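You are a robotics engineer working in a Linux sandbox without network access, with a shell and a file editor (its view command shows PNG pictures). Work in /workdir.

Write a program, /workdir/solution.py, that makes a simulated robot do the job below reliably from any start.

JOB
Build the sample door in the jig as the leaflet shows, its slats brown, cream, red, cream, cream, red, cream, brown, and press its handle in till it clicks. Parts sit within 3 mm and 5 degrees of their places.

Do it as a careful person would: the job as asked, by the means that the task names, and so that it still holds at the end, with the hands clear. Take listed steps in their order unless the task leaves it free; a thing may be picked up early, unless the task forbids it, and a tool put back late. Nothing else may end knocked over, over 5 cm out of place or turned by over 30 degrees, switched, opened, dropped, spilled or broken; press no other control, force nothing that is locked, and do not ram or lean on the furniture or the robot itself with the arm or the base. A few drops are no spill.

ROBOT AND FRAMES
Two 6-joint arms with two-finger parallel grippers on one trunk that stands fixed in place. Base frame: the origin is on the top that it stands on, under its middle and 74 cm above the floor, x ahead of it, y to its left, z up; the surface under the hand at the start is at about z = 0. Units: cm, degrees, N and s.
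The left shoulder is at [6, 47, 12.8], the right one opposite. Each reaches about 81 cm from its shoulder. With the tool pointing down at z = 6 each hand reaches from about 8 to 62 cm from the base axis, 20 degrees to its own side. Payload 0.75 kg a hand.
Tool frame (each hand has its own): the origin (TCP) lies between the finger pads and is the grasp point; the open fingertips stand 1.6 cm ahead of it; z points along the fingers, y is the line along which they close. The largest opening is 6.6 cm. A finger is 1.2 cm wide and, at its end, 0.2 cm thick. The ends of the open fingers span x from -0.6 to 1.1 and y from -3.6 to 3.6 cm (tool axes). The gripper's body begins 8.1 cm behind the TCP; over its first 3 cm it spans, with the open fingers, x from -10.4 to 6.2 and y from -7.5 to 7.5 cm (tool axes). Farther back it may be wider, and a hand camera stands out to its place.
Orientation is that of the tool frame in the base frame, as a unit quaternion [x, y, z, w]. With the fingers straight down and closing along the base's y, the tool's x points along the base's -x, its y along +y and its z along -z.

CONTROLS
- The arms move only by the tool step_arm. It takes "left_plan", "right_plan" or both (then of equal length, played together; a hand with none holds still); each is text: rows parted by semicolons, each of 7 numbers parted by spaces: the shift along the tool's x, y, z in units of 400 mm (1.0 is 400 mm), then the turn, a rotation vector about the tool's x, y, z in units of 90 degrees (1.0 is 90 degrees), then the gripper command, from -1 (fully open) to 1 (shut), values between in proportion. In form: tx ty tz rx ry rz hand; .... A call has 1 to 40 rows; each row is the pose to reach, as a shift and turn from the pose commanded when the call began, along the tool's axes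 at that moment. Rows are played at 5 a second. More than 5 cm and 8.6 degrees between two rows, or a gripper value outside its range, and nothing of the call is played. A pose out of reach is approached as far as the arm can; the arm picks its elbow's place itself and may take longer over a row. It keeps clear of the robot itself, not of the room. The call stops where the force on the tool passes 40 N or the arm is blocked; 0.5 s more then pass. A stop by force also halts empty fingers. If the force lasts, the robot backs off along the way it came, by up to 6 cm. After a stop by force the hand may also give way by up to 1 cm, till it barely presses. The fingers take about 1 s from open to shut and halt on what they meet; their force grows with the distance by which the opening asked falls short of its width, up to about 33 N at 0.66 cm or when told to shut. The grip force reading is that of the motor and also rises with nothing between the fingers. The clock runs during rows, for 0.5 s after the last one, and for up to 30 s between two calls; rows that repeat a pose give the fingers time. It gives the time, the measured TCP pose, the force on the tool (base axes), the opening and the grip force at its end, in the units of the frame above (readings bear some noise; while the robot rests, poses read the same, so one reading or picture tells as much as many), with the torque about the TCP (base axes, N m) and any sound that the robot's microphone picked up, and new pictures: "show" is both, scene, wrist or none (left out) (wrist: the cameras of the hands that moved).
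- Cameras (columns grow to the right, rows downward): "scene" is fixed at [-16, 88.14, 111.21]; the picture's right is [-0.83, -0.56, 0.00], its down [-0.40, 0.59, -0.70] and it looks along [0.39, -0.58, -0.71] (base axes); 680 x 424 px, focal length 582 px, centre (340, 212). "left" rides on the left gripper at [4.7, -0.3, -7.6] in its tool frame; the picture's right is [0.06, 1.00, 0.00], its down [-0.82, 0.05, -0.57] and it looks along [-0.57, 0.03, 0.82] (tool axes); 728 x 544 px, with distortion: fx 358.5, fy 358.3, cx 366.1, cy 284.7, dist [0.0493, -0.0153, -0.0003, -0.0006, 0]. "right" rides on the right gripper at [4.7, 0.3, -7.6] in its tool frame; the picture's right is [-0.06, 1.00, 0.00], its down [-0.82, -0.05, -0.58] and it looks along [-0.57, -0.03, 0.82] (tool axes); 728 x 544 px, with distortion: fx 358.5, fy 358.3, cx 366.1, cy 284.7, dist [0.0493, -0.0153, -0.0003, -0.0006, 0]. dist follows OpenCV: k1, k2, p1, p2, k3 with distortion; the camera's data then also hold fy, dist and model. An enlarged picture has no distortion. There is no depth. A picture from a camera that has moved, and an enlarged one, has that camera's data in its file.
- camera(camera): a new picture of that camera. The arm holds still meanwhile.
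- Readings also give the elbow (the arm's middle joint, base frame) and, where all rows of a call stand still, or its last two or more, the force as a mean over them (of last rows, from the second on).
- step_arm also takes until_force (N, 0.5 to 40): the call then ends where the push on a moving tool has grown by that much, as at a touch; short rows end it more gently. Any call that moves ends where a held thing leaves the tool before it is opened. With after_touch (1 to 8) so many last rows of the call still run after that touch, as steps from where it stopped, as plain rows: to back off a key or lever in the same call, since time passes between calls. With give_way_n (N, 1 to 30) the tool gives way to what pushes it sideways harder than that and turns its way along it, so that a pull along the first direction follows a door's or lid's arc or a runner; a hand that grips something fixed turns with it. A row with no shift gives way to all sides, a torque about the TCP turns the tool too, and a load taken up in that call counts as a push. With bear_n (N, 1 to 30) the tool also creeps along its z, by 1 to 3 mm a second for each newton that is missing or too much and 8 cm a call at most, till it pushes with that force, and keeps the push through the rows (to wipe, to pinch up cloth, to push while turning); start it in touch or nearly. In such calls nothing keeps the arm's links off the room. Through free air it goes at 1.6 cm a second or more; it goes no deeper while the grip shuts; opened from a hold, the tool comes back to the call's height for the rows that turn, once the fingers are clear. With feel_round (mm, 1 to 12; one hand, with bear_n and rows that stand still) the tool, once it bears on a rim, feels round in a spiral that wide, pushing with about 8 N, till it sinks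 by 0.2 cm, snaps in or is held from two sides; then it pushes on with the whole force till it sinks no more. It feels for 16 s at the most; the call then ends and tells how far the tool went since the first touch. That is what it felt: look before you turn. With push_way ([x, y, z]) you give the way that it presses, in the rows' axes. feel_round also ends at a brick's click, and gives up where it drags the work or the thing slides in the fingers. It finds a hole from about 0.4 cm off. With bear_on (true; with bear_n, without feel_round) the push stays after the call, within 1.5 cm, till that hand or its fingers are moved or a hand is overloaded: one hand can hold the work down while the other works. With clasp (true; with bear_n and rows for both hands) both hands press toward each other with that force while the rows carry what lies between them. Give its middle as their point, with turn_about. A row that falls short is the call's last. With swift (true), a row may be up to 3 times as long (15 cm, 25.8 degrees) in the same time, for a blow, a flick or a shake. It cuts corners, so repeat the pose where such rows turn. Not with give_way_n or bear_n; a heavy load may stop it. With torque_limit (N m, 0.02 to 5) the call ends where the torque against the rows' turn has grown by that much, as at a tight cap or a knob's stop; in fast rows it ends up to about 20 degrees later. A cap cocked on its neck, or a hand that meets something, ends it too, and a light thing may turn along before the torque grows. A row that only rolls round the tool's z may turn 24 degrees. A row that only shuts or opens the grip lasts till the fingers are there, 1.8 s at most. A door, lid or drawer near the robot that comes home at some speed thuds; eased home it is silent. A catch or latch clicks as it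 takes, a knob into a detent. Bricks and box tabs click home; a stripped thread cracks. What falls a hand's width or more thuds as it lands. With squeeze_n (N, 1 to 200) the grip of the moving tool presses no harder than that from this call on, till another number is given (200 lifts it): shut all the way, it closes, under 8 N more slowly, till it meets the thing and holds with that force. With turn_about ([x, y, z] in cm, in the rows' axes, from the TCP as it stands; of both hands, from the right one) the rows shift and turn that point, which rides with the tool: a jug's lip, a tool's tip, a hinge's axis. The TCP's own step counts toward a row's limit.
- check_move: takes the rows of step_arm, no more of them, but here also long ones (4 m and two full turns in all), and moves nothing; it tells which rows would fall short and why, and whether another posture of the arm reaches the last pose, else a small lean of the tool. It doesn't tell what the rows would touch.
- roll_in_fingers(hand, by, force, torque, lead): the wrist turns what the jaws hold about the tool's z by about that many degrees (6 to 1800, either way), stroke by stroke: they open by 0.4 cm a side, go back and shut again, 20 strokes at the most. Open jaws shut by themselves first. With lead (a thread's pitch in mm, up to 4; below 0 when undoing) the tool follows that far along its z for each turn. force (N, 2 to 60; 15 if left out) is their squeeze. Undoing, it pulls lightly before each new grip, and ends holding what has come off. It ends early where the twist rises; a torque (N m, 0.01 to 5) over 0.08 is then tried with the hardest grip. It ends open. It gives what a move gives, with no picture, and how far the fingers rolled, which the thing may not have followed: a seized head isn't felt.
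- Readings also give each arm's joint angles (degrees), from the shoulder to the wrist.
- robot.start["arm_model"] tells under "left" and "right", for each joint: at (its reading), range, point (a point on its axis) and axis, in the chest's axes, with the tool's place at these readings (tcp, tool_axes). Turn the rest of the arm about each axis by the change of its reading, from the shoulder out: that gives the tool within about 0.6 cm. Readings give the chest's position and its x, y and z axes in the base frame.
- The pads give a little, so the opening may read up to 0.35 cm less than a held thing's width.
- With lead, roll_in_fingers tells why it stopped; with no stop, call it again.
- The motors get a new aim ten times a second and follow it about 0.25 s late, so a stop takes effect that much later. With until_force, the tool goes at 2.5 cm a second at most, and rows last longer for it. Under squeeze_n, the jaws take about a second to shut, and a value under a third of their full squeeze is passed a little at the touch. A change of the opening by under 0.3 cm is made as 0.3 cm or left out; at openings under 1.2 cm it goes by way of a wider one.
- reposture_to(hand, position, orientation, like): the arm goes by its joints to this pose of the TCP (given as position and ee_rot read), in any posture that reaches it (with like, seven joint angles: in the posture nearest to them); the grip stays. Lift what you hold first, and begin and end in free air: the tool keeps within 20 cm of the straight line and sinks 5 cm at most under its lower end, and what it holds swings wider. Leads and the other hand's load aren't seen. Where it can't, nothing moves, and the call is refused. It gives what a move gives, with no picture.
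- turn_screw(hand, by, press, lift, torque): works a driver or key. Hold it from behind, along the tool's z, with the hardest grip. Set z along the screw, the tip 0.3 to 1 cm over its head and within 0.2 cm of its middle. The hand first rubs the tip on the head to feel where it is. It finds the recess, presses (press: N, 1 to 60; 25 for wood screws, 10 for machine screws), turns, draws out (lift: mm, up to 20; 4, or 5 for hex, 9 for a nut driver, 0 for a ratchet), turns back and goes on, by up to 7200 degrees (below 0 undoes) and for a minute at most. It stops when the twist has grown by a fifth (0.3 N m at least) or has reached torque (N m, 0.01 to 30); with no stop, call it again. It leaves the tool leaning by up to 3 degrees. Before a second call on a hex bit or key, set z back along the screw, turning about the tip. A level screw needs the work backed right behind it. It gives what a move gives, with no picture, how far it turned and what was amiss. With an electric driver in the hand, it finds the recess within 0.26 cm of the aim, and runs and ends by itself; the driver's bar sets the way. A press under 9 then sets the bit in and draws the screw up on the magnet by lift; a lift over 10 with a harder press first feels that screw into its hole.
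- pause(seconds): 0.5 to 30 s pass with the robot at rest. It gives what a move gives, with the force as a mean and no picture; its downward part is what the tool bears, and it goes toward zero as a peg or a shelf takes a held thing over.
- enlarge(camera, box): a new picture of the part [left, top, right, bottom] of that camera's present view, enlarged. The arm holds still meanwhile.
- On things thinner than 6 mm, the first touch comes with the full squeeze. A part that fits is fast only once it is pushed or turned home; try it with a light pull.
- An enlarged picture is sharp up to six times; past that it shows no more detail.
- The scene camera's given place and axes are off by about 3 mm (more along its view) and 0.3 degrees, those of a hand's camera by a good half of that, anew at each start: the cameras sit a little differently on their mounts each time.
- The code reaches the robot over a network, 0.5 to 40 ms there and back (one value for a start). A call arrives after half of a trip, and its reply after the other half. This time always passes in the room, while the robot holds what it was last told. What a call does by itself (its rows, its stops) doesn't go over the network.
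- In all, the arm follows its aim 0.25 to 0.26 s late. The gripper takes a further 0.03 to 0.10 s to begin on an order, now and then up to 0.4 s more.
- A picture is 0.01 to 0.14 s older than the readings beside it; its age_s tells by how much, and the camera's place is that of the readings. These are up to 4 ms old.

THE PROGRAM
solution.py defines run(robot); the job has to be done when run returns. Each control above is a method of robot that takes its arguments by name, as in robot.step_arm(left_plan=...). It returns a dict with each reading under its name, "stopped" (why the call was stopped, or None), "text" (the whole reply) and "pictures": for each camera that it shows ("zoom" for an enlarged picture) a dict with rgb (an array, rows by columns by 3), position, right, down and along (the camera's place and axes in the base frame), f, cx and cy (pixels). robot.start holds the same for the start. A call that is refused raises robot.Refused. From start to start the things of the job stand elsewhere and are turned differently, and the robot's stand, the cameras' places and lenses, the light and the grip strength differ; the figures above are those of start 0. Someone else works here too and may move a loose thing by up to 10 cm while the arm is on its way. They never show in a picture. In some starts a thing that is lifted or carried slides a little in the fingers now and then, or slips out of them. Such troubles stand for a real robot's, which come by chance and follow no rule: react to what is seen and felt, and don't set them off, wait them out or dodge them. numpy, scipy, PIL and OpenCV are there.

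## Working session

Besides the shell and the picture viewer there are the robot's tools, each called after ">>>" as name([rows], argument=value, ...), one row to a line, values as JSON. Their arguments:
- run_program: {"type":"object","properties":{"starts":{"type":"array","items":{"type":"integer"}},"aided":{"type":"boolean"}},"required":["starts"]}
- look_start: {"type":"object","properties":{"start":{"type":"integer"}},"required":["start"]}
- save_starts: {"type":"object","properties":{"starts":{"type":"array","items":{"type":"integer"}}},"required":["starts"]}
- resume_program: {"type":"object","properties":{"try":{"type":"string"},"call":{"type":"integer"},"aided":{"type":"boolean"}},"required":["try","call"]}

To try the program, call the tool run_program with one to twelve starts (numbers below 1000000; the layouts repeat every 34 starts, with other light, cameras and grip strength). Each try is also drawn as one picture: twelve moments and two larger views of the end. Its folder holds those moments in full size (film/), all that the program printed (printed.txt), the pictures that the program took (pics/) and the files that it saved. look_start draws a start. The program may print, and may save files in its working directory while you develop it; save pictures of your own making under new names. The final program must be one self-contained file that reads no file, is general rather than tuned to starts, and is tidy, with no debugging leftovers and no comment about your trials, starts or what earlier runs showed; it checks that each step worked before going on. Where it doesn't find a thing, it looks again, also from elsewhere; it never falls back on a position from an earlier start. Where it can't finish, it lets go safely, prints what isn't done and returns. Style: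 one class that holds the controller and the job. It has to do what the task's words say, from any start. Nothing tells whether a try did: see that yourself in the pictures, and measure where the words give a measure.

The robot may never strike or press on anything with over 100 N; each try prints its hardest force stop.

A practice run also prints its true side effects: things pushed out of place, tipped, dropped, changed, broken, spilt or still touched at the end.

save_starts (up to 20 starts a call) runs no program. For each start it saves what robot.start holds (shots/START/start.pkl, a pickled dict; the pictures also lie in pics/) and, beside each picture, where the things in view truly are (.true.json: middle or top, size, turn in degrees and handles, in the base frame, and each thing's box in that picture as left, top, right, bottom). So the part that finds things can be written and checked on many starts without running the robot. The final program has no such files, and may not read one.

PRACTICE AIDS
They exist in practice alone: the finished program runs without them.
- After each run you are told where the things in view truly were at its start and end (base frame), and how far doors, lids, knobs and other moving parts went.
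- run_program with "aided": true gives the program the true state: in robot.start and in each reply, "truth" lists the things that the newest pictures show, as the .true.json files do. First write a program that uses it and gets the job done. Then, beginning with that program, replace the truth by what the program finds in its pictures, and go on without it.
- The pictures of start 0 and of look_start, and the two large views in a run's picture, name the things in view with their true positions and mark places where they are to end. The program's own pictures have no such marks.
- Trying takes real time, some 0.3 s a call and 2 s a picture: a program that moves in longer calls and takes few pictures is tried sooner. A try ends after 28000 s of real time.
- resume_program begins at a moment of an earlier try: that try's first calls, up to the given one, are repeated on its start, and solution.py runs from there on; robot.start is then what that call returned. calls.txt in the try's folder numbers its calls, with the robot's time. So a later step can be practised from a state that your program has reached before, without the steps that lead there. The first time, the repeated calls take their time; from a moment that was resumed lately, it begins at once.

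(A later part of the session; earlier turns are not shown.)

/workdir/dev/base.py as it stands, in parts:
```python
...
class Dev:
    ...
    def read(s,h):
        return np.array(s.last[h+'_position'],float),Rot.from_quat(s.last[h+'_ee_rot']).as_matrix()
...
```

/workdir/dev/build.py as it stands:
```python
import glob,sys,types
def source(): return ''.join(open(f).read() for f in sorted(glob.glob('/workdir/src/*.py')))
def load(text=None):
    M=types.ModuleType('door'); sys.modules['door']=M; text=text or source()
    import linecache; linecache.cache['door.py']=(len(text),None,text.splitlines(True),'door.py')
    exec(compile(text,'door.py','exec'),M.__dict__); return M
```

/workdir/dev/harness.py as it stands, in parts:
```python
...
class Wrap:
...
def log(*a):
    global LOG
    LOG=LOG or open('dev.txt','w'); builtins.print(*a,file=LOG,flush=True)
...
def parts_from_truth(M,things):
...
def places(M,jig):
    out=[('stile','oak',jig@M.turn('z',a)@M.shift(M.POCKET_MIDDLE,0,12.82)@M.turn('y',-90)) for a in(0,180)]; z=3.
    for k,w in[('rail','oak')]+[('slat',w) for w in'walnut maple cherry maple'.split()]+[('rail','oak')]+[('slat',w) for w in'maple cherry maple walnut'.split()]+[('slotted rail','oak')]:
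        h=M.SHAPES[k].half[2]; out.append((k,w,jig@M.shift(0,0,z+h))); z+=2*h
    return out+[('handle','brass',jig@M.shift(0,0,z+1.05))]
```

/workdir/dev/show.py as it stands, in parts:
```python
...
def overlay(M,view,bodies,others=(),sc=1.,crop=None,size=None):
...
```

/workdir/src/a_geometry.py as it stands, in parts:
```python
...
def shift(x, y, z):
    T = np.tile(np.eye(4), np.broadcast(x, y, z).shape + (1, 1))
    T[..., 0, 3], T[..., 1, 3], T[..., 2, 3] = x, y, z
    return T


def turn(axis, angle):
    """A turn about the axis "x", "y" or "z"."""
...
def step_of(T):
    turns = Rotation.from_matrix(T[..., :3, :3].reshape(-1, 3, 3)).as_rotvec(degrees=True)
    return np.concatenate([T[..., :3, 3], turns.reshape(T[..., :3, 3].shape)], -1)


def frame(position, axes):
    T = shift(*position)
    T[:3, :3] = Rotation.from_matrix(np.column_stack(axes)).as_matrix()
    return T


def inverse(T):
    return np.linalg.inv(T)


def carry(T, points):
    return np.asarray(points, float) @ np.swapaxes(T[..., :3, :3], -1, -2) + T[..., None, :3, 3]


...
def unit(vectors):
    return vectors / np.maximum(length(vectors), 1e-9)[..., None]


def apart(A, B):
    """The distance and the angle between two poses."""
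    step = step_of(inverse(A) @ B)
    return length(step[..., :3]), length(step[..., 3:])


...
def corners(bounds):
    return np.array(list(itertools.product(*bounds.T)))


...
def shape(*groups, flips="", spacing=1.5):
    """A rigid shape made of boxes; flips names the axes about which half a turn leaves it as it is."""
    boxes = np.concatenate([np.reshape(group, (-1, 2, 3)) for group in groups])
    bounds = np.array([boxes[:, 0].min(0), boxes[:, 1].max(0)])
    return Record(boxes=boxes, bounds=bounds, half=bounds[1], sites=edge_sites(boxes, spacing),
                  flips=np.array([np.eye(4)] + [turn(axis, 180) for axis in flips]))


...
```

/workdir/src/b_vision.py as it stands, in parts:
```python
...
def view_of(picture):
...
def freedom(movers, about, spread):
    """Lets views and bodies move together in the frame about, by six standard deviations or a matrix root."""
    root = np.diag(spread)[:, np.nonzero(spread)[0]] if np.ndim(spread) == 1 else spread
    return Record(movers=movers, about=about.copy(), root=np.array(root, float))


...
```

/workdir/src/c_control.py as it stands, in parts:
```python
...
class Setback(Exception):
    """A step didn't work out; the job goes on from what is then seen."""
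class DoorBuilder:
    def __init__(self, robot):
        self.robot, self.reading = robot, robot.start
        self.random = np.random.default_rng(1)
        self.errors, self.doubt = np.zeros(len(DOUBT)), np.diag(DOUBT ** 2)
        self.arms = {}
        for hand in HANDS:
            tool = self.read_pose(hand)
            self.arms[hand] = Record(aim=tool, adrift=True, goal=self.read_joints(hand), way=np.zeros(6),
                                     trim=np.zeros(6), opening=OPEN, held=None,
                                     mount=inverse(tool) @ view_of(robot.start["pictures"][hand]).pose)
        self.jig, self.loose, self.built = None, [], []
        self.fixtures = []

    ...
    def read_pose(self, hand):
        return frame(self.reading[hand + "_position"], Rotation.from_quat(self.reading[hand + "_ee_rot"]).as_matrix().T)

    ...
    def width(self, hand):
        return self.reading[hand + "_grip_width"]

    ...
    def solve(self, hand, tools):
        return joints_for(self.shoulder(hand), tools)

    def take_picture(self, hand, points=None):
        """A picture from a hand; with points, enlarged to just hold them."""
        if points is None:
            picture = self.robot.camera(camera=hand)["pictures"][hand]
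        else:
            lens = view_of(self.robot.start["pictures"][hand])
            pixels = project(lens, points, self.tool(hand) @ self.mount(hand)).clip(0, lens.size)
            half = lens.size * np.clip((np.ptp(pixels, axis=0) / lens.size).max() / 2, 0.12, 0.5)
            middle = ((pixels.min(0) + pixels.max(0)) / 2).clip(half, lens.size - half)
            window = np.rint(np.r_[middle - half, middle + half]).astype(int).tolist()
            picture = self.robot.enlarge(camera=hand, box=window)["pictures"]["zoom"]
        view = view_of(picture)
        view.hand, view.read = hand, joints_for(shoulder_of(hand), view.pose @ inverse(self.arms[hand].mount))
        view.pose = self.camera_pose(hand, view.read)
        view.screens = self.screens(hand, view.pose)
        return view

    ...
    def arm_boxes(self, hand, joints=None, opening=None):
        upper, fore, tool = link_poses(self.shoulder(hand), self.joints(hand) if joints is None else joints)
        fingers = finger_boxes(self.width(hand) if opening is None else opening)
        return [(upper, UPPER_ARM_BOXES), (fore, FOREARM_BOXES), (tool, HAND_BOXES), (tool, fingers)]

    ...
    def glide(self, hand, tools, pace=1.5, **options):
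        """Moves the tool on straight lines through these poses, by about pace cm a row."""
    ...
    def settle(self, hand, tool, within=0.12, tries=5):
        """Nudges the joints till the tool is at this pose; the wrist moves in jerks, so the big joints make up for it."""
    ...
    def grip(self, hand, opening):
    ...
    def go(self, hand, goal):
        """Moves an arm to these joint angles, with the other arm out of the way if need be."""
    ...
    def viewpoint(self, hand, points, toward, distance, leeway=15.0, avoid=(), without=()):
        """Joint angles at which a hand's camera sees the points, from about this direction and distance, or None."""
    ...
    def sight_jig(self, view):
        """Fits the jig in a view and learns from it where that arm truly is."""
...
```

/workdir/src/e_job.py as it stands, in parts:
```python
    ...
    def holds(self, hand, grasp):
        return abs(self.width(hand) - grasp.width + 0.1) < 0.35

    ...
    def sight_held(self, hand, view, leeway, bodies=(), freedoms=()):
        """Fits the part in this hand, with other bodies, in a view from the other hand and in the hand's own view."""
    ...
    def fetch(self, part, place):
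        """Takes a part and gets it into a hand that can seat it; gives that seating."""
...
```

```bash
cd /workdir && python3 dev/edit.py <<'EOF'
@@ fetch
    def watch(self, seating, part, points, toward, distance):
        """Brings the held part to the top of its route, and the other hand to where its camera sees these points."""
        hand, watcher = seating.hand, OTHER[seating.hand]
        avoid = [pair for joints in seating.joints[[0, len(seating.joints) // 2, -1]]
                 for pair in self.arm_boxes(hand, joints, seating.grasp.width)]
        held = self.arms[hand].held
        joints = self.viewpoint(watcher, points, toward, distance, avoid=avoid, without=self.built + [self.jig])
        if joints is None:
            raise Setback(f"no view of the {part.kind}'s place")
        self.go(watcher, joints)
        self.go(hand, self.solve(hand, seating.route[0] @ inverse(held.grasp)))
        if abs(self.joints(watcher) - joints).max() > 4:
            self.go(watcher, joints)

    def sight_at_door(self, hand, points, leeway=1.0):
        """Finds the held part and the stiles' tops; gives the part's pose and the frame between those tops."""
        part = self.arms[hand].held
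        view = self.take_picture(OTHER[hand], points)
        stiles = [Record(shape=other.shape, pose=other.place) for other in self.built if other.kind == "stile"]
        loose = [freedom([stile], shift(*stile.pose[:2, 3], POCKET_FLOOR) @ self.door_axes(), [0.03, 0.04, 0.04, 0.4, 0.4, 1])
                 for stile in stiles]
        bodies = [self.jig] + stiles
        built, self.built = self.built, [other for other in self.built if other.kind != "stile"]
        seen = self.sight_held(hand, view, leeway, bodies, loose)
        self.built = built
        if seen.shown < 12 or seen.found < 0.5 or not self.holds(hand, part.hold):
            raise Setback(f"the {part.kind} isn't seen in the hand")
        part.grasp, top = inverse(seen.tool) @ seen.pose, None
        if len(stiles) == 2:
            ends = [stile.pose[:3, 3] + 12 * stile.pose[:3, 0] * np.sign(stile.pose[2, 0]) for stile in stiles]
            along = unit(ends[0] - ends[1]) * np.sign((ends[0] - ends[1]) @ self.jig.pose[:3, 0])
            top = frame(np.mean(ends, 0), [along, np.cross([0, 0, 1], along), [0, 0, 1]])
        return seen.pose, top

    def door_axes(self):
        return shift(*-self.jig.pose[:3, 3]) @ self.jig.pose

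    def carry_through(self, hand, poses, pace=0.25):
        """Takes the held part through these poses; gives how far it then is from the last."""
        grasp = self.arms[hand].held.grasp
        self.glide(hand, poses @ inverse(grasp), pace)
        return apart(self.tool(hand) @ grasp, poses[-1])[0]

    def seat_stile(self, part, seating):
        hand, place = seating.hand, seating.place
        inward = place[:3, 2]
        mouth = frame(place[:3, 3] * (1, 1, 0) - 1.645 * inward + (0, 0, POCKET_TOP), [-inward, np.cross(inward, [0, 0, 1]), [0, 0, 1]])
        foot = inverse(mouth @ shift(-0.045, 0, POCKET_FLOOR - POCKET_TOP)) @ place
        points = carry(mouth, corners(box((-4, 2.5), 2.5, (-4, 7))))
        side = np.array([0, -SIDE[hand], 0])
        self.watch(seating, part, points, 0.5 * inward + 0.5 * side + (0, 0, 0.8), 24)
        self.sight_at_door(hand, points)

        def at(out, across, up, roll, lean):
            return mouth @ shift(out, across + 0.95, up) @ turn("x", -roll) @ turn("y", -lean) @ shift(0, -0.95, 0) @ foot
        self.carry_through(hand, [at(-0.5, -0.25, 0.6, 9, 0)], 0.7)
        self.settle(hand, at(-0.5, -0.25, 0.6, 9, 0) @ inverse(part.grasp))
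        self.sight_at_door(hand, points, 0.3)
        for keys in ([at(-0.5, -0.25, 0.25, 9, 0)], [at(-0.5, -0.25, -0.13, 9, 0)], [at(-0.5, 0.25, -0.18, 9, 0)],
                     [at(-0.5, 0.25, -0.7, 7, 0)], [at(-0.5, 0.1, -1.3, 3, 1), at(-0.5, 0, -2.4, 0, 3)],
                     [at(0.2, 0, -2.8, 0, 3)], [at(0.2, 0, -4.8, 0, 3)], [at(0, 0, -5.4, 0, 1), at(-0.045, 0, -6.0, 0, 0)]):
            lag = self.carry_through(hand, keys)
            self.probe(hand, points, keys[-1], mouth)
        self.release(hand, seating)

    def seat_bar(self, part, seating):
        hand, place = seating.hand, seating.place
        points = carry(self.jig.pose, corners(box(11, 1.5, (DOOR_TOP - 2, DOOR_TOP + 4))))
        self.watch(seating, part, points, (0, -SIDE[hand] * 0.7, 0.75), 26)
        pose, top = self.sight_at_door(hand, points)
        body = shift(0, 0, part.shape.half[2]) @ inverse(shift(*place[:3, 3]) @ self.door_axes()) @ place

        def at(along, across, first, second, roll):
            pitch = np.degrees((second - first) / 16)
            return top @ shift(along, across + 0.3, (first + second) / 2) @ turn("y", pitch) @ turn("x", -roll) @ shift(0, -0.3, 0) @ body
        self.carry_through(hand, [at(-0.3, -0.25, 0.5, 1.2, 8)], 0.7)
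        self.settle(hand, at(-0.3, -0.25, 0.5, 1.2, 8) @ inverse(part.grasp))
        pose, top = self.sight_at_door(hand, points, 0.3)
        for keys in ([at(-0.3, -0.25, 0.25, 0.95, 8)], [at(-0.3, -0.25, -0.15, 0.55, 8)], [at(-0.3, 0.45, -0.45, 0.3, 8)],
                     [at(0.2, 0, -0.5, 0.3, 8), at(0.2, -0.25, -0.5, 0.25, 8)], [at(0.2, -0.25, -0.5, -0.15, 8)],
                     [at(0.2, 0.45, -0.6, -0.5, 7)], [at(0, 0, -1.2, -1.2, 0)]):
            self.carry_through(hand, keys)
            self.probe(hand, points, keys[-1], top)
        self.carry_through(hand, seating.route[-1:], 0.8)
        self.probe(hand, None, seating.route[-1], top)
        self.release(hand, seating)

    def release(self, hand, seating):
        part, arm = self.arms[hand].held, self.arms[hand]
        self.grip(hand, part.hold.width + (1.6 if part.kind == "stile" else 0.6))
        part.pose = part.place = seating.place
        arm.held = None
        self.built.append(part)
        tool = self.tool(hand)
        self.glide(hand, [tool @ shift(0, 0, -3)], 0.7)
        self.glide(hand, [tool @ shift(0, 0, -7)])

    def probe(self, *args):
        pass
EOF
cat >> dev/harness.py <<'EOF'
import cv2,show
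def instrument(M,w):
    """logs fits and steps"""
    fit=M.fit_edges; M.NFIT=0; os.makedirs('fits',exist_ok=True)
    def fit_edges(views,bodies,others,freedoms,*a,**k):
        M.NFIT+=1; tones=[v.tone for v in views]
        if M.SAVE:
            for v in views: v.tone=None
            pickle.dump((views,bodies,others,freedoms),open(f'fits/{M.NFIT:03d}.pkl','wb'))
            for v,t in zip(views,tones): v.tone=t
        t=time.time(); r=fit(views,bodies,others,freedoms,*a,**k)
        log(f'  fit {M.NFIT} call {w.n}',' '.join(f'{b.shown:.0f}:{b.found:.2f}' for b in bodies),'|',' '.join(str(f.step) for f in freedoms[:M.NSTEP]),'%.1fs'%(time.time()-t))
        if M.SAVE: cv2.imwrite(f'fits/{M.NFIT:03d}.jpg',np.hstack([cv2.resize(show.overlay(M,v,bodies,others),(728,544)) for v in views]))
        return r
    M.fit_edges=fit_edges; M.SAVE=True; M.NSTEP=3
    def wrap(name,after=None):
        f=getattr(M.DoorBuilder,name)
        def g(s,*a,**k):
            if not after: log(name,[x if isinstance(x,str) else getattr(x,'kind','') for x in a if isinstance(x,str) or hasattr(x,'kind')],'call',w.n,'t',w.time,'real',round(w.real))
            n=w.n; r=f(s,*a,**k)
            if after: after(s,r,w.n-n,*a)
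            return r
        setattr(M.DoorBuilder,name,g)
    for n in('fetch','pick','hand_over','watch','release'): wrap(n)
    def settled(s,r,n,h,tool,*a): d,an=M.apart(s.tool(h),tool); log(f'  settle {h[0]} {r} n={n} {d:.2f} {an:.2f}')
    wrap('settle',settled)
    wrap('grip',lambda s,r,n,h,o: log(f'  grip {h[0]} {o:.1f} -> {s.width(h)} F {s.reading[h+"_grip_force"]} n={n}'))
    def sent(s,r,n,h,*a):
        if not r: log('  STOP',h,'call',w.n,s.reading['stopped'],[l for l in s.reading['text'].split('\n') if not l.startswith(('left_','right_','chest','time'))])
        else:
            l=[l for l in s.reading['text'].split('\n') if l and not l.startswith(('left_','right_','chest','time'))]
            if l: log('  note',l)
    wrap('send',sent)
def checkpoint(d,w,name,extra=None):
    st={k:v for k,v in d.__dict__.items() if k not in('robot','reading','probe','start')}; pickle.dump((st,extra,w.n),open(f'ck_{name}.pkl','wb')); log('CHECKPOINT',name,'call',w.n)
EOF
sed -i 's/lens = view_of(self.robot.start\["pictures"\]\[hand\])/lens = self.arms[hand].lens/' src/c_control.py
python3 - <<'EOF'
f='/workdir/src/c_control.py'; t=open(f).read()
t=t.replace("            tool = self.read_pose(hand)\n","            tool, lens = self.read_pose(hand), view_of(robot.start[\"pictures\"][hand])\n")
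t=t.replace("mount=inverse(tool) @ view_of(robot.start[\"pictures\"][hand]).pose)","mount=inverse(tool) @ lens.pose, lens=lens)")
open(f,'w').write(t)
EOF
cat > solution.py <<'EOF'
import sys; sys.path.insert(0,'/workdir/dev')
from harness import *
import json
M=build.load(); globals().update({k:v for k,v in M.__dict__.items() if k[0]!='_'})
def run(robot):
    w=Wrap(robot); instrument(M,w); st=int(os.getcwd().split('start')[-1])%34; d=DoorBuilder(w)
    def probe(hand,points,want,F):
        e=step_of(inverse(F)@d.tool(hand)@d.arms[hand].held.grasp@inverse(want)@F); e[:3]=(inverse(F)@d.tool(hand)@d.arms[hand].held.grasp)[:3,3]-(inverse(F)@want)[:3,3]
        log('  probe',w.n,'err',e,'F',np.array(d.reading[hand+'_force']),'w',d.width(hand))
        if points is not None: d.take_picture(OTHER[hand],points)
    d.probe=probe
    try:
        d.jig=Record(shape=SHAPES['jig'],pose=shift(36.05,-10.01,0)@turn('z',90))
        d.loose,d.fixtures=parts_from_truth(M,json.load(open(f'/workdir/shots/{st}/pics/000_scene.true.json'))['things'])
        pts=carry(d.jig.pose,corners(box(12,2,(6.9,7))))
        for h in HANDS:
            for tw in((-.3,.5,1),(-1,.5,1),(.3,1,1),(-.5,1,.5)):
                d.go(h,d.viewpoint(h,pts,np.array(tw)*(1,SIDE[h],1),25,without=[d.jig])); d.sight_jig(d.take_picture(h))
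        for i,(kind,wood,place) in enumerate(places(M,d.jig.pose)[:4]):
            checkpoint(d,w,f'{i}a')
            part=next(p for p in d.loose if (p.kind,p.wood)==(kind,wood))
            s=d.fetch(part,place); checkpoint(d,w,f'{i}b',(part,s))
            (d.seat_stile if kind=='stile' else d.seat_bar)(part,s)
    except Exception: log(traceback.format_exc())
    log('end',w.time,w.real); pickle.dump(w.calls,open('calls.pkl','wb'))
EOF
```

```text
(no output)
```

>>> run_program(starts=[3], aided=true)

```text
start 3: the program ran to its end; ended at 247 s after 183 calls; force stops 0; side effects: none; picture: runs/013_start3/film.png
truly, at the start (base frame, cm): grooved oak stile middle [47.3, -41.6, 1.0], turned -87.0 degrees; grooved oak stile middle [43.5, -51.4, 1.0], turned -79.0 degrees; plain oak rail middle [24.8, -9.4, 1.5], turned -95.0 degrees; walnut slat middle [42.7, 21.9, 0.8], turned -85.0 degrees; maple slat middle [24.2, 26.0, 0.8], turned -90.0 degrees; cherry slat middle [54.6, -16.4, 0.8], turned -124.0 degrees; maple slat middle [33.6, 24.9, 0.8], turned -96.0 degrees; plain oak rail middle [22.8, -37.9, 1.5], turned 18.0 degrees; maple slat middle [49.1, 16.1, 0.8], turned -81.0 degrees; cherry slat middle [12.3, 8.7, 0.8], turned -106.0 degrees; maple slat middle [19.4, 16.3, 0.8], turned -97.0 degrees; walnut slat middle [32.8, 8.5, 0.8], turned -5.0 degrees; slotted oak rail middle [11.0, -14.7, 1.5], turned -73.0 degrees; brass carrying handle middle [12.6, -27.3, 0.7], turned -7.0 degrees; leaflet middle [62.6, 25.5, 13.3], turned -90.0 degrees
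truly, at the end (base frame, cm): grooved oak stile middle [36.0, -0.9, 12.8], turned 89.0 degrees; grooved oak stile middle [36.0, -19.1, 12.8], turned -90.0 degrees; plain oak rail middle [36.0, -10.0, 4.5], turned 90.0 degrees; walnut slat middle [36.0, -10.0, 6.8], turned -90.0 degrees; maple slat middle [24.2, 26.0, 0.8], turned -90.0 degrees; cherry slat middle [54.6, -16.4, 0.8], turned -124.0 degrees; maple slat middle [33.6, 24.9, 0.8], turned -96.0 degrees; plain oak rail middle [22.8, -37.9, 1.5], turned 18.0 degrees; maple slat middle [49.1, 16.1, 0.8], turned -81.0 degrees; cherry slat middle [12.3, 8.7, 0.8], turned -106.0 degrees; maple slat middle [19.4, 16.3, 0.8], turned -97.0 degrees; walnut slat middle [32.8, 8.5, 0.8], turned -5.0 degrees; slotted oak rail middle [11.0, -14.7, 1.5], turned -73.0 degrees; brass carrying handle middle [12.6, -27.3, 0.7], turned -7.0 degrees
```

```bash
cd /workdir; cut -c1-230 runs/013_start3/dev.txt
```

```text
  note ["left joints allow a turn about the tool's z of: [220.0, -120.0]"]
  fit 1 call 3 128:0.93 | [-0.58 -0.04 -0.63  0.31 -1.19 -4.99] 0.1s
  note ["left joints allow a turn about the tool's z of: [230.0, -110.0]"]
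  fit 2 call 5 101:0.84 | [-0.14 -0.07 -0.01  0.16  0.09  0.17] 0.1s
  note ["left joints allow a turn about the tool's z of: [260.0, -80.0]"]
  fit 3 call 7 173:0.96 | [-0.09 -0.14 -0.07 -0.01  0.04  0.03] 0.1s
  note ["left joints allow a turn about the tool's z of: [140.0, -200.0]"]
  fit 4 call 9 109:0.92 | [-0.16 -0.13  0.13 -0.11  0.46 -0.03] 0.0s
  note ["right joints allow a turn about the tool's z of: [170.0, -170.0]"]
  fit 5 call 12 165:0.95 | [-0.89 -0.14  0.16  0.84 -0.31  0.13] 0.1s
  note ["right joints allow a turn about the tool's z of: [150.0, -200.0]"]
  fit 6 call 14 125:0.68 | [-0.19  0.04  0.09  0.03 -0.52  0.32] 0.1s
  note ["right joints allow a turn about the tool's z of: [250.0, -90.0]"]
  fit 7 call 16 146:0.92 | [-0.11 -0.12  0.07 -0.48 -0.23  0.6 ] 0.1s
  note ["right joints allow a turn about the tool's z of: [230.0, -110.0]"]
  fit 8 call 18 134:0.85 | [ 0.22  0.24  0.3   0.39  0.62 -0.35] 0.1s
CHECKPOINT 0a call 18
fetch ['stile'] call 18 t 26.7 real 18
pick ['stile'] call 18 t 26.7 real 18
  note ["right joints allow a turn about the tool's z of: [170.0, -180.0]"]
  fit 9 call 20 25:0.92 | [-0.    0.03 -0.04 -0.05 -0.01 -0.01] [ 0.09  0.1  -0.    0.    0.01 -0.34] 0.0s
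  note ["right joints allow a turn about the tool's z of: [160.0, -180.0]"]
  settle r True n=0 0.12 0.20
  note ["right joints allow a turn about the tool's z of: [170.0, -180.0]"]
  settle r True n=0 0.06 0.23
  note ["right joints allow a turn about the tool's z of: [170.0, -180.0]"]
  note ["right joints allow a turn about the tool's z of: [170.0, -180.0]"]
  grip r 0.0 -> 3.12 F 33.3 n=2
  note ["right joints allow a turn about the tool's z of: [170.0, -180.0]"]
CHECKPOINT 0b call 25
watch ['stile'] call 25 t 36.6 real 25
  note ["left joints allow a turn about the tool's z of: [260.0, -80.0]"]
  note ["right joints allow a turn about the tool's z of: [240.0, -100.0]"]
  fit 10 call 30 46:0.98 88:0.94 | [ 0.03 -0.1   0.08 -0.11 -0.8   0.09] [ 0.08 -0.1  -0.08  0.77 -0.5  -0.38] [ 0.06 -0.1   0.08 -0.17  0.12  0.01] 0.1s
  note ["right joints allow a turn about the tool's z of: [230.0, -110.0]"]
  settle r True n=0 0.06 0.51
  fit 11 call 33 44:1.00 76:0.93 | [-0.19  0.   -0.02 -0.54 -0.86 -0.01] [-0.1  -0.07 -0.12  0.92 -0.18  0.23] [ 0.14 -0.04  0.13  0.01 -0.02 -0.09] 0.1s
  note ["right joints allow a turn about the tool's z of: [230.0, -110.0]"]
  probe 34 err [-0.    0.03 -0.14  0.34  0.04 -0.08] F [ 0.1  2.8 -1.6] w 3.12
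  note ["right joints allow a turn about the tool's z of: [230.0, -110.0]"]
  probe 36 err [ 0.    0.02 -0.2   0.32  0.03  0.08] F [ 0.5  0.6 -0.1] w 3.12
  note ["right joints allow a turn about the tool's z of: [230.0, -110.0]"]
  probe 38 err [-0.21 -0.36 -0.25  0.31 -0.28 -0.25] F [ 2.5  3.1 -0.1] w 3.12
  note ["right joints allow a turn about the tool's z of: [230.0, -110.0]"]
  probe 40 err [-0.23 -0.36 -0.13 -0.13  0.06 -0.41] F [ 1.1  0.5 -1.1] w 3.12
  note ["right joints allow a turn about the tool's z of: [230.0, -110.0]"]
  probe 42 err [-0.09 -0.04 -0.36  0.12  0.17 -0.25] F [ 0.6  4.8 -1.2] w 3.12
  note ["right joints allow a turn about the tool's z of: [230.0, -110.0]"]
  probe 44 err [-0.11 -0.08 -0.08  0.3  -0.22 -0.38] F [-0.7 -3.2 -1.2] w 3.12
  note ["right joints allow a turn about the tool's z of: [230.0, -120.0]"]
  probe 46 err [-0.06 -0.05  0.    0.07 -0.12 -0.44] F [-0.3  0.4  0.6] w 3.12
  note ["right joints allow a turn about the tool's z of: [230.0, -110.0]"]
  probe 48 err [-0.04 -0.06  0.14  0.23 -1.01 -0.38] F [ 1.  -1.5  0.1] w 3.12
release ['right'] call 49 t 64.2 real 56
  note ["right joints allow a turn about the tool's z of: [230.0, -110.0]"]
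  grip r 4.8 -> 4.83 F 0.0 n=1
  note ["right joints allow a turn about the tool's z of: [230.0, -110.0]"]
  note ["right joints allow a turn about the tool's z of: [230.0, -110.0]"]
CHECKPOINT 1a call 52
fetch ['stile'] call 52 t 67.8 real 58
pick ['stile'] call 52 t 67.8 real 58
  note ["right joints allow a turn about the tool's z of: [190.0, -150.0]"]
  fit 12 call 55 28:0.93 | [-0.05 -0.09  0.1   0.06  0.03  0.  ] [ 0.01 -0.    0.    0.   -0.01 -0.26] 0.0s
  note ["right joints allow a turn about the tool's z of: [190.0, -150.0]"]
  settle r True n=0 0.06 0.17
  note ["right joints allow a turn about the tool's z of: [190.0, -150.0]"]
  settle r True n=0 0.05 0.08
  note ["right joints allow a turn about the tool's z of: [190.0, -150.0]"]
  note ["right joints allow a turn about the tool's z of: [190.0, -150.0]"]
  grip r 0.0 -> 3.12 F 33.0 n=2
  note ["right joints allow a turn about the tool's z of: [190.0, -150.0]"]
CHECKPOINT 1b call 60
watch ['stile'] call 60 t 82.6 real 67
  note ["left joints allow a turn about the tool's z of: [200.0, -140.0]"]
  note ["right joints allow a turn about the tool's z of: [30.0, -310.0]"]
  fit 13 call 64 55:1.00 41:0.98 2:1.00 | [-0.09 -0.02  0.17  0.01 -0.36 -0.12] [-0.05  0.17  0.34 -0.01  0.18  0.09] [ 0.09  0.04  0.1  -0.06  0.15  0.37] 0.1s
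  note ["right joints allow a turn about the tool's z of: [40.0, -310.0]"]
  note ["right joints allow a turn about the tool's z of: [40.0, -300.0]"]
  settle r True n=1 0.11 0.33
  fit 14 call 68 56:0.95 42:0.90 3:1.00 | [-0.01 -0.    0.    0.03 -0.03  0.16] [ 0.03  0.02 -0.08  0.01 -0.1  -0.14] [ 0.12  0.09  0.08 -0.01  0.11  0.35] 0.1s
  note ["right joints allow a turn about the tool's z of: [40.0, -310.0]"]
  probe 69 err [ 0.08 -0.01 -0.09 -0.12  0.15 -0.06] F [-0.2  1.5 -0.4] w 3.12
  note ["right joints allow a turn about the tool's z of: [40.0, -310.0]"]
  probe 71 err [ 0.17  0.05 -0.   -0.1   0.14 -0.21] F [ 0.1 -0.3  0.4] w 3.12
  note ["right joints allow a turn about the tool's z of: [40.0, -310.0]"]
  probe 73 err [-0.04 -0.01 -0.   -0.27  0.23 -0.14] F [-1.5 -1.5 -1.2] w 3.12
  note ["right joints allow a turn about the tool's z of: [30.0, -310.0]"]
  probe 75 err [-0.07 -0.1   0.03 -0.26  0.07 -0.25] F [-0.3  0.2  1.7] w 3.12
  note ["right joints allow a turn about the tool's z of: [30.0, -320.0]"]
  probe 77 err [ 0.14  0.08  0.04 -0.19  0.43 -0.19] F [0.4 0.5 0.5] w 3.12
  note ["right joints allow a turn about the tool's z of: [20.0, -320.0]"]
  probe 79 err [-0.14  0.02  0.16  0.08  0.76  0.01] F [1.7 2.6 0.2] w 3.12
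  note ["right joints allow a turn about the tool's z of: [20.0, -320.0]"]
  probe 81 err [-0.09 -0.03  0.14  0.23  1.09  0.25] F [1.2 2.3 1.4] w 3.12
  note ["right joints allow a turn about the tool's z of: [10.0, -330.0]"]
  probe 83 err [-0.04  0.01  0.08 -0.04  0.13  0.05] F [-0.2  0.7  1. ] w 3.12
release ['right'] call 84 t 106.7 real 94
  note ["right joints allow a turn about the tool's z of: [10.0, -330.0]"]
  grip r 4.8 -> 4.83 F 0.1 n=1
  note ["right joints allow a turn about the tool's z of: [10.0, -330.0]"]
  note ["right joints allow a turn about the tool's z of: [10.0, -330.0]"]
CHECKPOINT 2a call 87
fetch ['rail'] call 87 t 110.3 real 96
pick ['rail'] call 87 t 110.3 real 96
  note ["left joints allow a turn about the tool's z of: [140.0, -200.0]"]
  fit 15 call 89 45:0.91 | [-0.   -0.01  0.02 -0.04  0.    0.01] [0.   0.13 0.   0.02 0.   0.5 ] 0.0s
  note ["left joints allow a turn about the tool's z of: [140.0, -200.0]"]
  note ["left joints allow a turn about the tool's z of: [140.0, -200.0]"]
  settle l True n=1 0.05 0.38
  note ["left joints allow a turn about the tool's z of: [140.0, -200.0]"]
  note ["left joints allow a turn about the tool's z of: [140.0, -200.0]"]
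  settle l True n=1 0.09 0.30
  note ["left joints allow a turn about the tool's z of: [140.0, -200.0]"]
  note ["left joints allow a turn about the tool's z of: [140.0, -200.0]"]
  grip l 0.0 -> 1.79 F 33.5 n=2
  note ["left joints allow a turn about the tool's z of: [140.0, -200.0]"]
hand_over ['left'] call 96 t 126.5 real 106
  note ["right joints allow a turn about the tool's z of: [170.0, -170.0]"]
  note ["left joints allow a turn about the tool's z of: [100.0, -240.0]"]
  note ["right joints allow a turn about the tool's z of: [50.0, -300.0]"]
  fit 16 call 102 56:1.00 | [-0.2   0.02 -0.13  0.19  0.28 -0.28] [-0.02 -0.01  0.1  -0.07 -0.05 -0.01] [-0.21 -0.08 -0.05  0.09  0.03 -0.61] 0.0s
  note ["right joints allow a turn about the tool's z of: [50.0, -300.0]"]
  note ["right joints allow a turn about the tool's z of: [50.0, -300.0]"]
  note ["right joints allow a turn about the tool's z of: [50.0, -300.0]"]
  note ["right joints allow a turn about the tool's z of: [50.0, -300.0]"]
  settle r True n=3 0.08 0.27
  note ["right joints allow a turn about the tool's z of: [50.0, -300.0]"]
  note ["right joints allow a turn about the tool's z of: [50.0, -300.0]"]
  grip r 0.0 -> 2.89 F 32.8 n=2
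  note ["left joints allow a turn about the tool's z of: [100.0, -240.0]"]
  grip l 3.4 -> 3.38 F 0.1 n=1
  note ["left joints allow a turn about the tool's z of: [100.0, -240.0]"]
CHECKPOINT 2b call 110
watch ['rail'] call 110 t 149.5 real 124
  note ["left joints allow a turn about the tool's z of: [50.0, -290.0]"]
  note ["right joints allow a turn about the tool's z of: [150.0, -200.0]"]
  fit 17 call 115 50:0.94 38:1.00 21:0.95 0:0.00 | [ 0.29 -0.1  -0.12  0.28 -0.66  0.01] [-0.27  0.01  0.02  0.17 -0.38 -0.65] [ 0.07 -0.05 -0.01  0.01 -0.01  0.23] 0.1s
  note ["right joints allow a turn about the tool's z of: [140.0, -200.0]"]
  note ["right joints allow a turn about the tool's z of: [140.0, -200.0]"]
  settle r True n=1 0.08 0.21
  fit 18 call 119 58:0.83 36:1.00 31:1.00 0:0.00 | [-0.06 -0.   -0.03 -0.32  0.02  0.07] [-0.18  0.01  0.14 -0.25 -0.33  0.61] [ 0.18 -0.08 -0.08 -0.   -0.02  0.05] 0.1s
  note ["right joints allow a turn about the tool's z of: [140.0, -200.0]"]
  probe 120 err [-0.03 -0.06 -0.14 -0.11  0.43 -0.07] F [ 0.   0.9 -0.1] w 2.89
  note ["right joints allow a turn about the tool's z of: [140.0, -200.0]"]
  probe 122 err [-0.04 -0.06 -0.15 -0.12  0.66 -0.08] F [0.1 1.  0.6] w 2.89
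  note ["right joints allow a turn about the tool's z of: [140.0, -200.0]"]
  probe 124 err [-0.11 -0.24 -0.05 -0.49  0.24 -0.4 ] F [2.9 2.4 4.3] w 2.89
  note ["right joints allow a turn about the tool's z of: [140.0, -200.0]"]
  probe 126 err [-0.3  -0.12 -0.05 -0.25 -0.11 -0.5 ] F [-3.6 -7.   1. ] w 2.89
  note ["right joints allow a turn about the tool's z of: [140.0, -210.0]"]
  probe 128 err [-0.25 -0.13  0.13 -0.25  1.2  -0.61] F [-2.  -4.   2.6] w 2.89
  note ["right joints allow a turn about the tool's z of: [140.0, -210.0]"]
  probe 130 err [-0.24 -0.4   0.04 -0.41  0.22 -0.43] F [4.  3.4 0.2] w 2.89
  note ["right joints allow a turn about the tool's z of: [140.0, -200.0]"]
  probe 132 err [ 0.03 -0.02 -0.27 -0.38  0.75 -0.17] F [ 1.2  1.  -2.4] w 2.89
  note ["right joints allow a turn about the tool's z of: [110.0, -230.0]"]
  probe 134 err [-0.05 -0.17  0.03 -0.23  0.38  0.39] F [-0.4 -2.   1.6] w 2.89
release ['right'] call 134 t 177.6 real 153
  note ["right joints allow a turn about the tool's z of: [110.0, -230.0]"]
  grip r 3.6 -> 3.61 F 0.0 n=1
  note ["right joints allow a turn about the tool's z of: [110.0, -230.0]"]
  note ["right joints allow a turn about the tool's z of: [110.0, -230.0]"]
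CHECKPOINT 3a call 137
fetch ['slat'] call 137 t 181.1 real 156
pick ['slat'] call 137 t 181.1 real 156
  note ["left joints allow a turn about the tool's z of: [290.0, -50.0]"]
  fit 19 call 140 23:1.00 | [ 0.03 -0.01  0.09 -0.03  0.27  0.17] [ 0.09 -0.07  0.    0.01 -0.12 -0.14] 0.0s
  note ["left joints allow a turn about the tool's z of: [290.0, -50.0]"]
  note ["left joints allow a turn about the tool's z of: [290.0, -50.0]"]
  settle l True n=1 0.11 0.21
  note ["left joints allow a turn about the tool's z of: [290.0, -50.0]"]
  settle l True n=0 0.07 0.21
  note ["left joints allow a turn about the tool's z of: [290.0, -50.0]"]
  note ["left joints allow a turn about the tool's z of: [290.0, -50.0]"]
  grip l 0.0 -> 1.18 F 33.7 n=2
  note ["left joints allow a turn about the tool's z of: [290.0, -50.0]"]
hand_over ['left'] call 146 t 197.6 real 166
  note ["left joints allow a turn about the tool's z of: [180.0, -170.0]"]
  note ["right joints allow a turn about the tool's z of: [20.0, -330.0]"]
  fit 20 call 151 30:0.90 | [-0.05  0.05 -0.01  1.56  0.43  0.37] [ 0.    0.06  0.06 -0.05  0.    0.  ] [ 0.1  -0.16 -0.38  0.32  0.13  0.04] 0.0s
  note ["right joints allow a turn about the tool's z of: [20.0, -330.0]"]
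  note ["right joints allow a turn about the tool's z of: [20.0, -330.0]"]
  settle r True n=1 0.04 0.12
  note ["right joints allow a turn about the tool's z of: [20.0, -330.0]"]
  note ["right joints allow a turn about the tool's z of: [20.0, -330.0]"]
  grip r 0.0 -> 1.48 F 32.3 n=2
  note ["left joints allow a turn about the tool's z of: [180.0, -170.0]"]
  grip l 2.8 -> 2.77 F 0.2 n=1
  note ["left joints allow a turn about the tool's z of: [180.0, -170.0]"]
CHECKPOINT 3b call 157
watch ['slat'] call 157 t 216.8 real 183
  note ["left joints allow a turn about the tool's z of: [40.0, -300.0]"]
  note ["right joints allow a turn about the tool's z of: [140.0, -200.0]"]
  fit 21 call 161 57:0.96 56:0.98 29:0.97 29:0.93 | [ 0.64 -0.01  0.01 -0.46  0.04  0.13] [-0.25 -0.02 -0.04 -0.3  -0.31 -0.18] [ 0.06  0.06 -0.08  0.07  0.02  0.39] 0.2s
  note ["right joints allow a turn about the tool's z of: [140.0, -200.0]"]
  note ["right joints allow a turn about the tool's z of: [140.0, -200.0]"]
  settle r True n=1 0.08 0.52
  fit 22 call 165 72:0.67 37:0.97 31:0.94 27:0.81 | [-0.01  0.    0.04  0.07  0.4   0.02] [-0.12 -0.07  0.23 -0.86 -0.61  0.48] [ 0.15 -0.07 -0.17  0.08  0.07 -0.12] 0.2s
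  note ["right joints allow a turn about the tool's z of: [140.0, -200.0]"]
  probe 166 err [ 0.07  0.01 -0.07 -0.11 -0.13  0.08] F [-0.5  0.   1.7] w 1.48
  note ["right joints allow a turn about the tool's z of: [140.0, -210.0]"]
  probe 168 err [-0.05  0.01  0.03 -0.13 -0.02 -0.04] F [0.3 0.1 0.3] w 1.48
  note ["right joints allow a turn about the tool's z of: [140.0, -210.0]"]
  probe 170 err [-0.08 -0.16 -0.09 -0.08 -0.04 -0.34] F [1.8 1.  0.8] w 1.48
  note ["right joints allow a turn about the tool's z of: [140.0, -200.0]"]
  probe 172 err [ 0.11  0.16 -0.11  0.05  0.21 -0.02] F [-1.1 -2.7  0.5] w 1.48
  note ["right joints allow a turn about the tool's z of: [140.0, -210.0]"]
  probe 174 err [ 0.13  0.12 -0.11  0.03  0.15 -0.03] F [-0.7 -1.6  0.4] w 1.48
  note ["right joints allow a turn about the tool's z of: [140.0, -210.0]"]
  probe 176 err [-0.15 -0.29 -0.14 -0.01  0.17 -0.37] F [ 2.8  4.8 -0.4] w 1.48
  note ["right joints allow a turn about the tool's z of: [140.0, -200.0]"]
  probe 178 err [ 0.09  0.   -0.3  -0.03  0.53 -0.19] F [-0.5  0.2 -1.9] w 1.48
  note ["right joints allow a turn about the tool's z of: [120.0, -230.0]"]
  probe 180 err [ 0.04 -0.13  0.2  -0.31  0.14 -0.05] F [ 1.  -0.8  2.8] w 1.48
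release ['right'] call 180 t 243.7 real 210
  note ["right joints allow a turn about the tool's z of: [120.0, -230.0]"]
  grip r 2.2 -> 2.2 F 0.3 n=1
  note ["right joints allow a turn about the tool's z of: [120.0, -230.0]"]
  note ["right joints allow a turn about the tool's z of: [110.0, -230.0]"]
end 247.3 212.78438639640808
```

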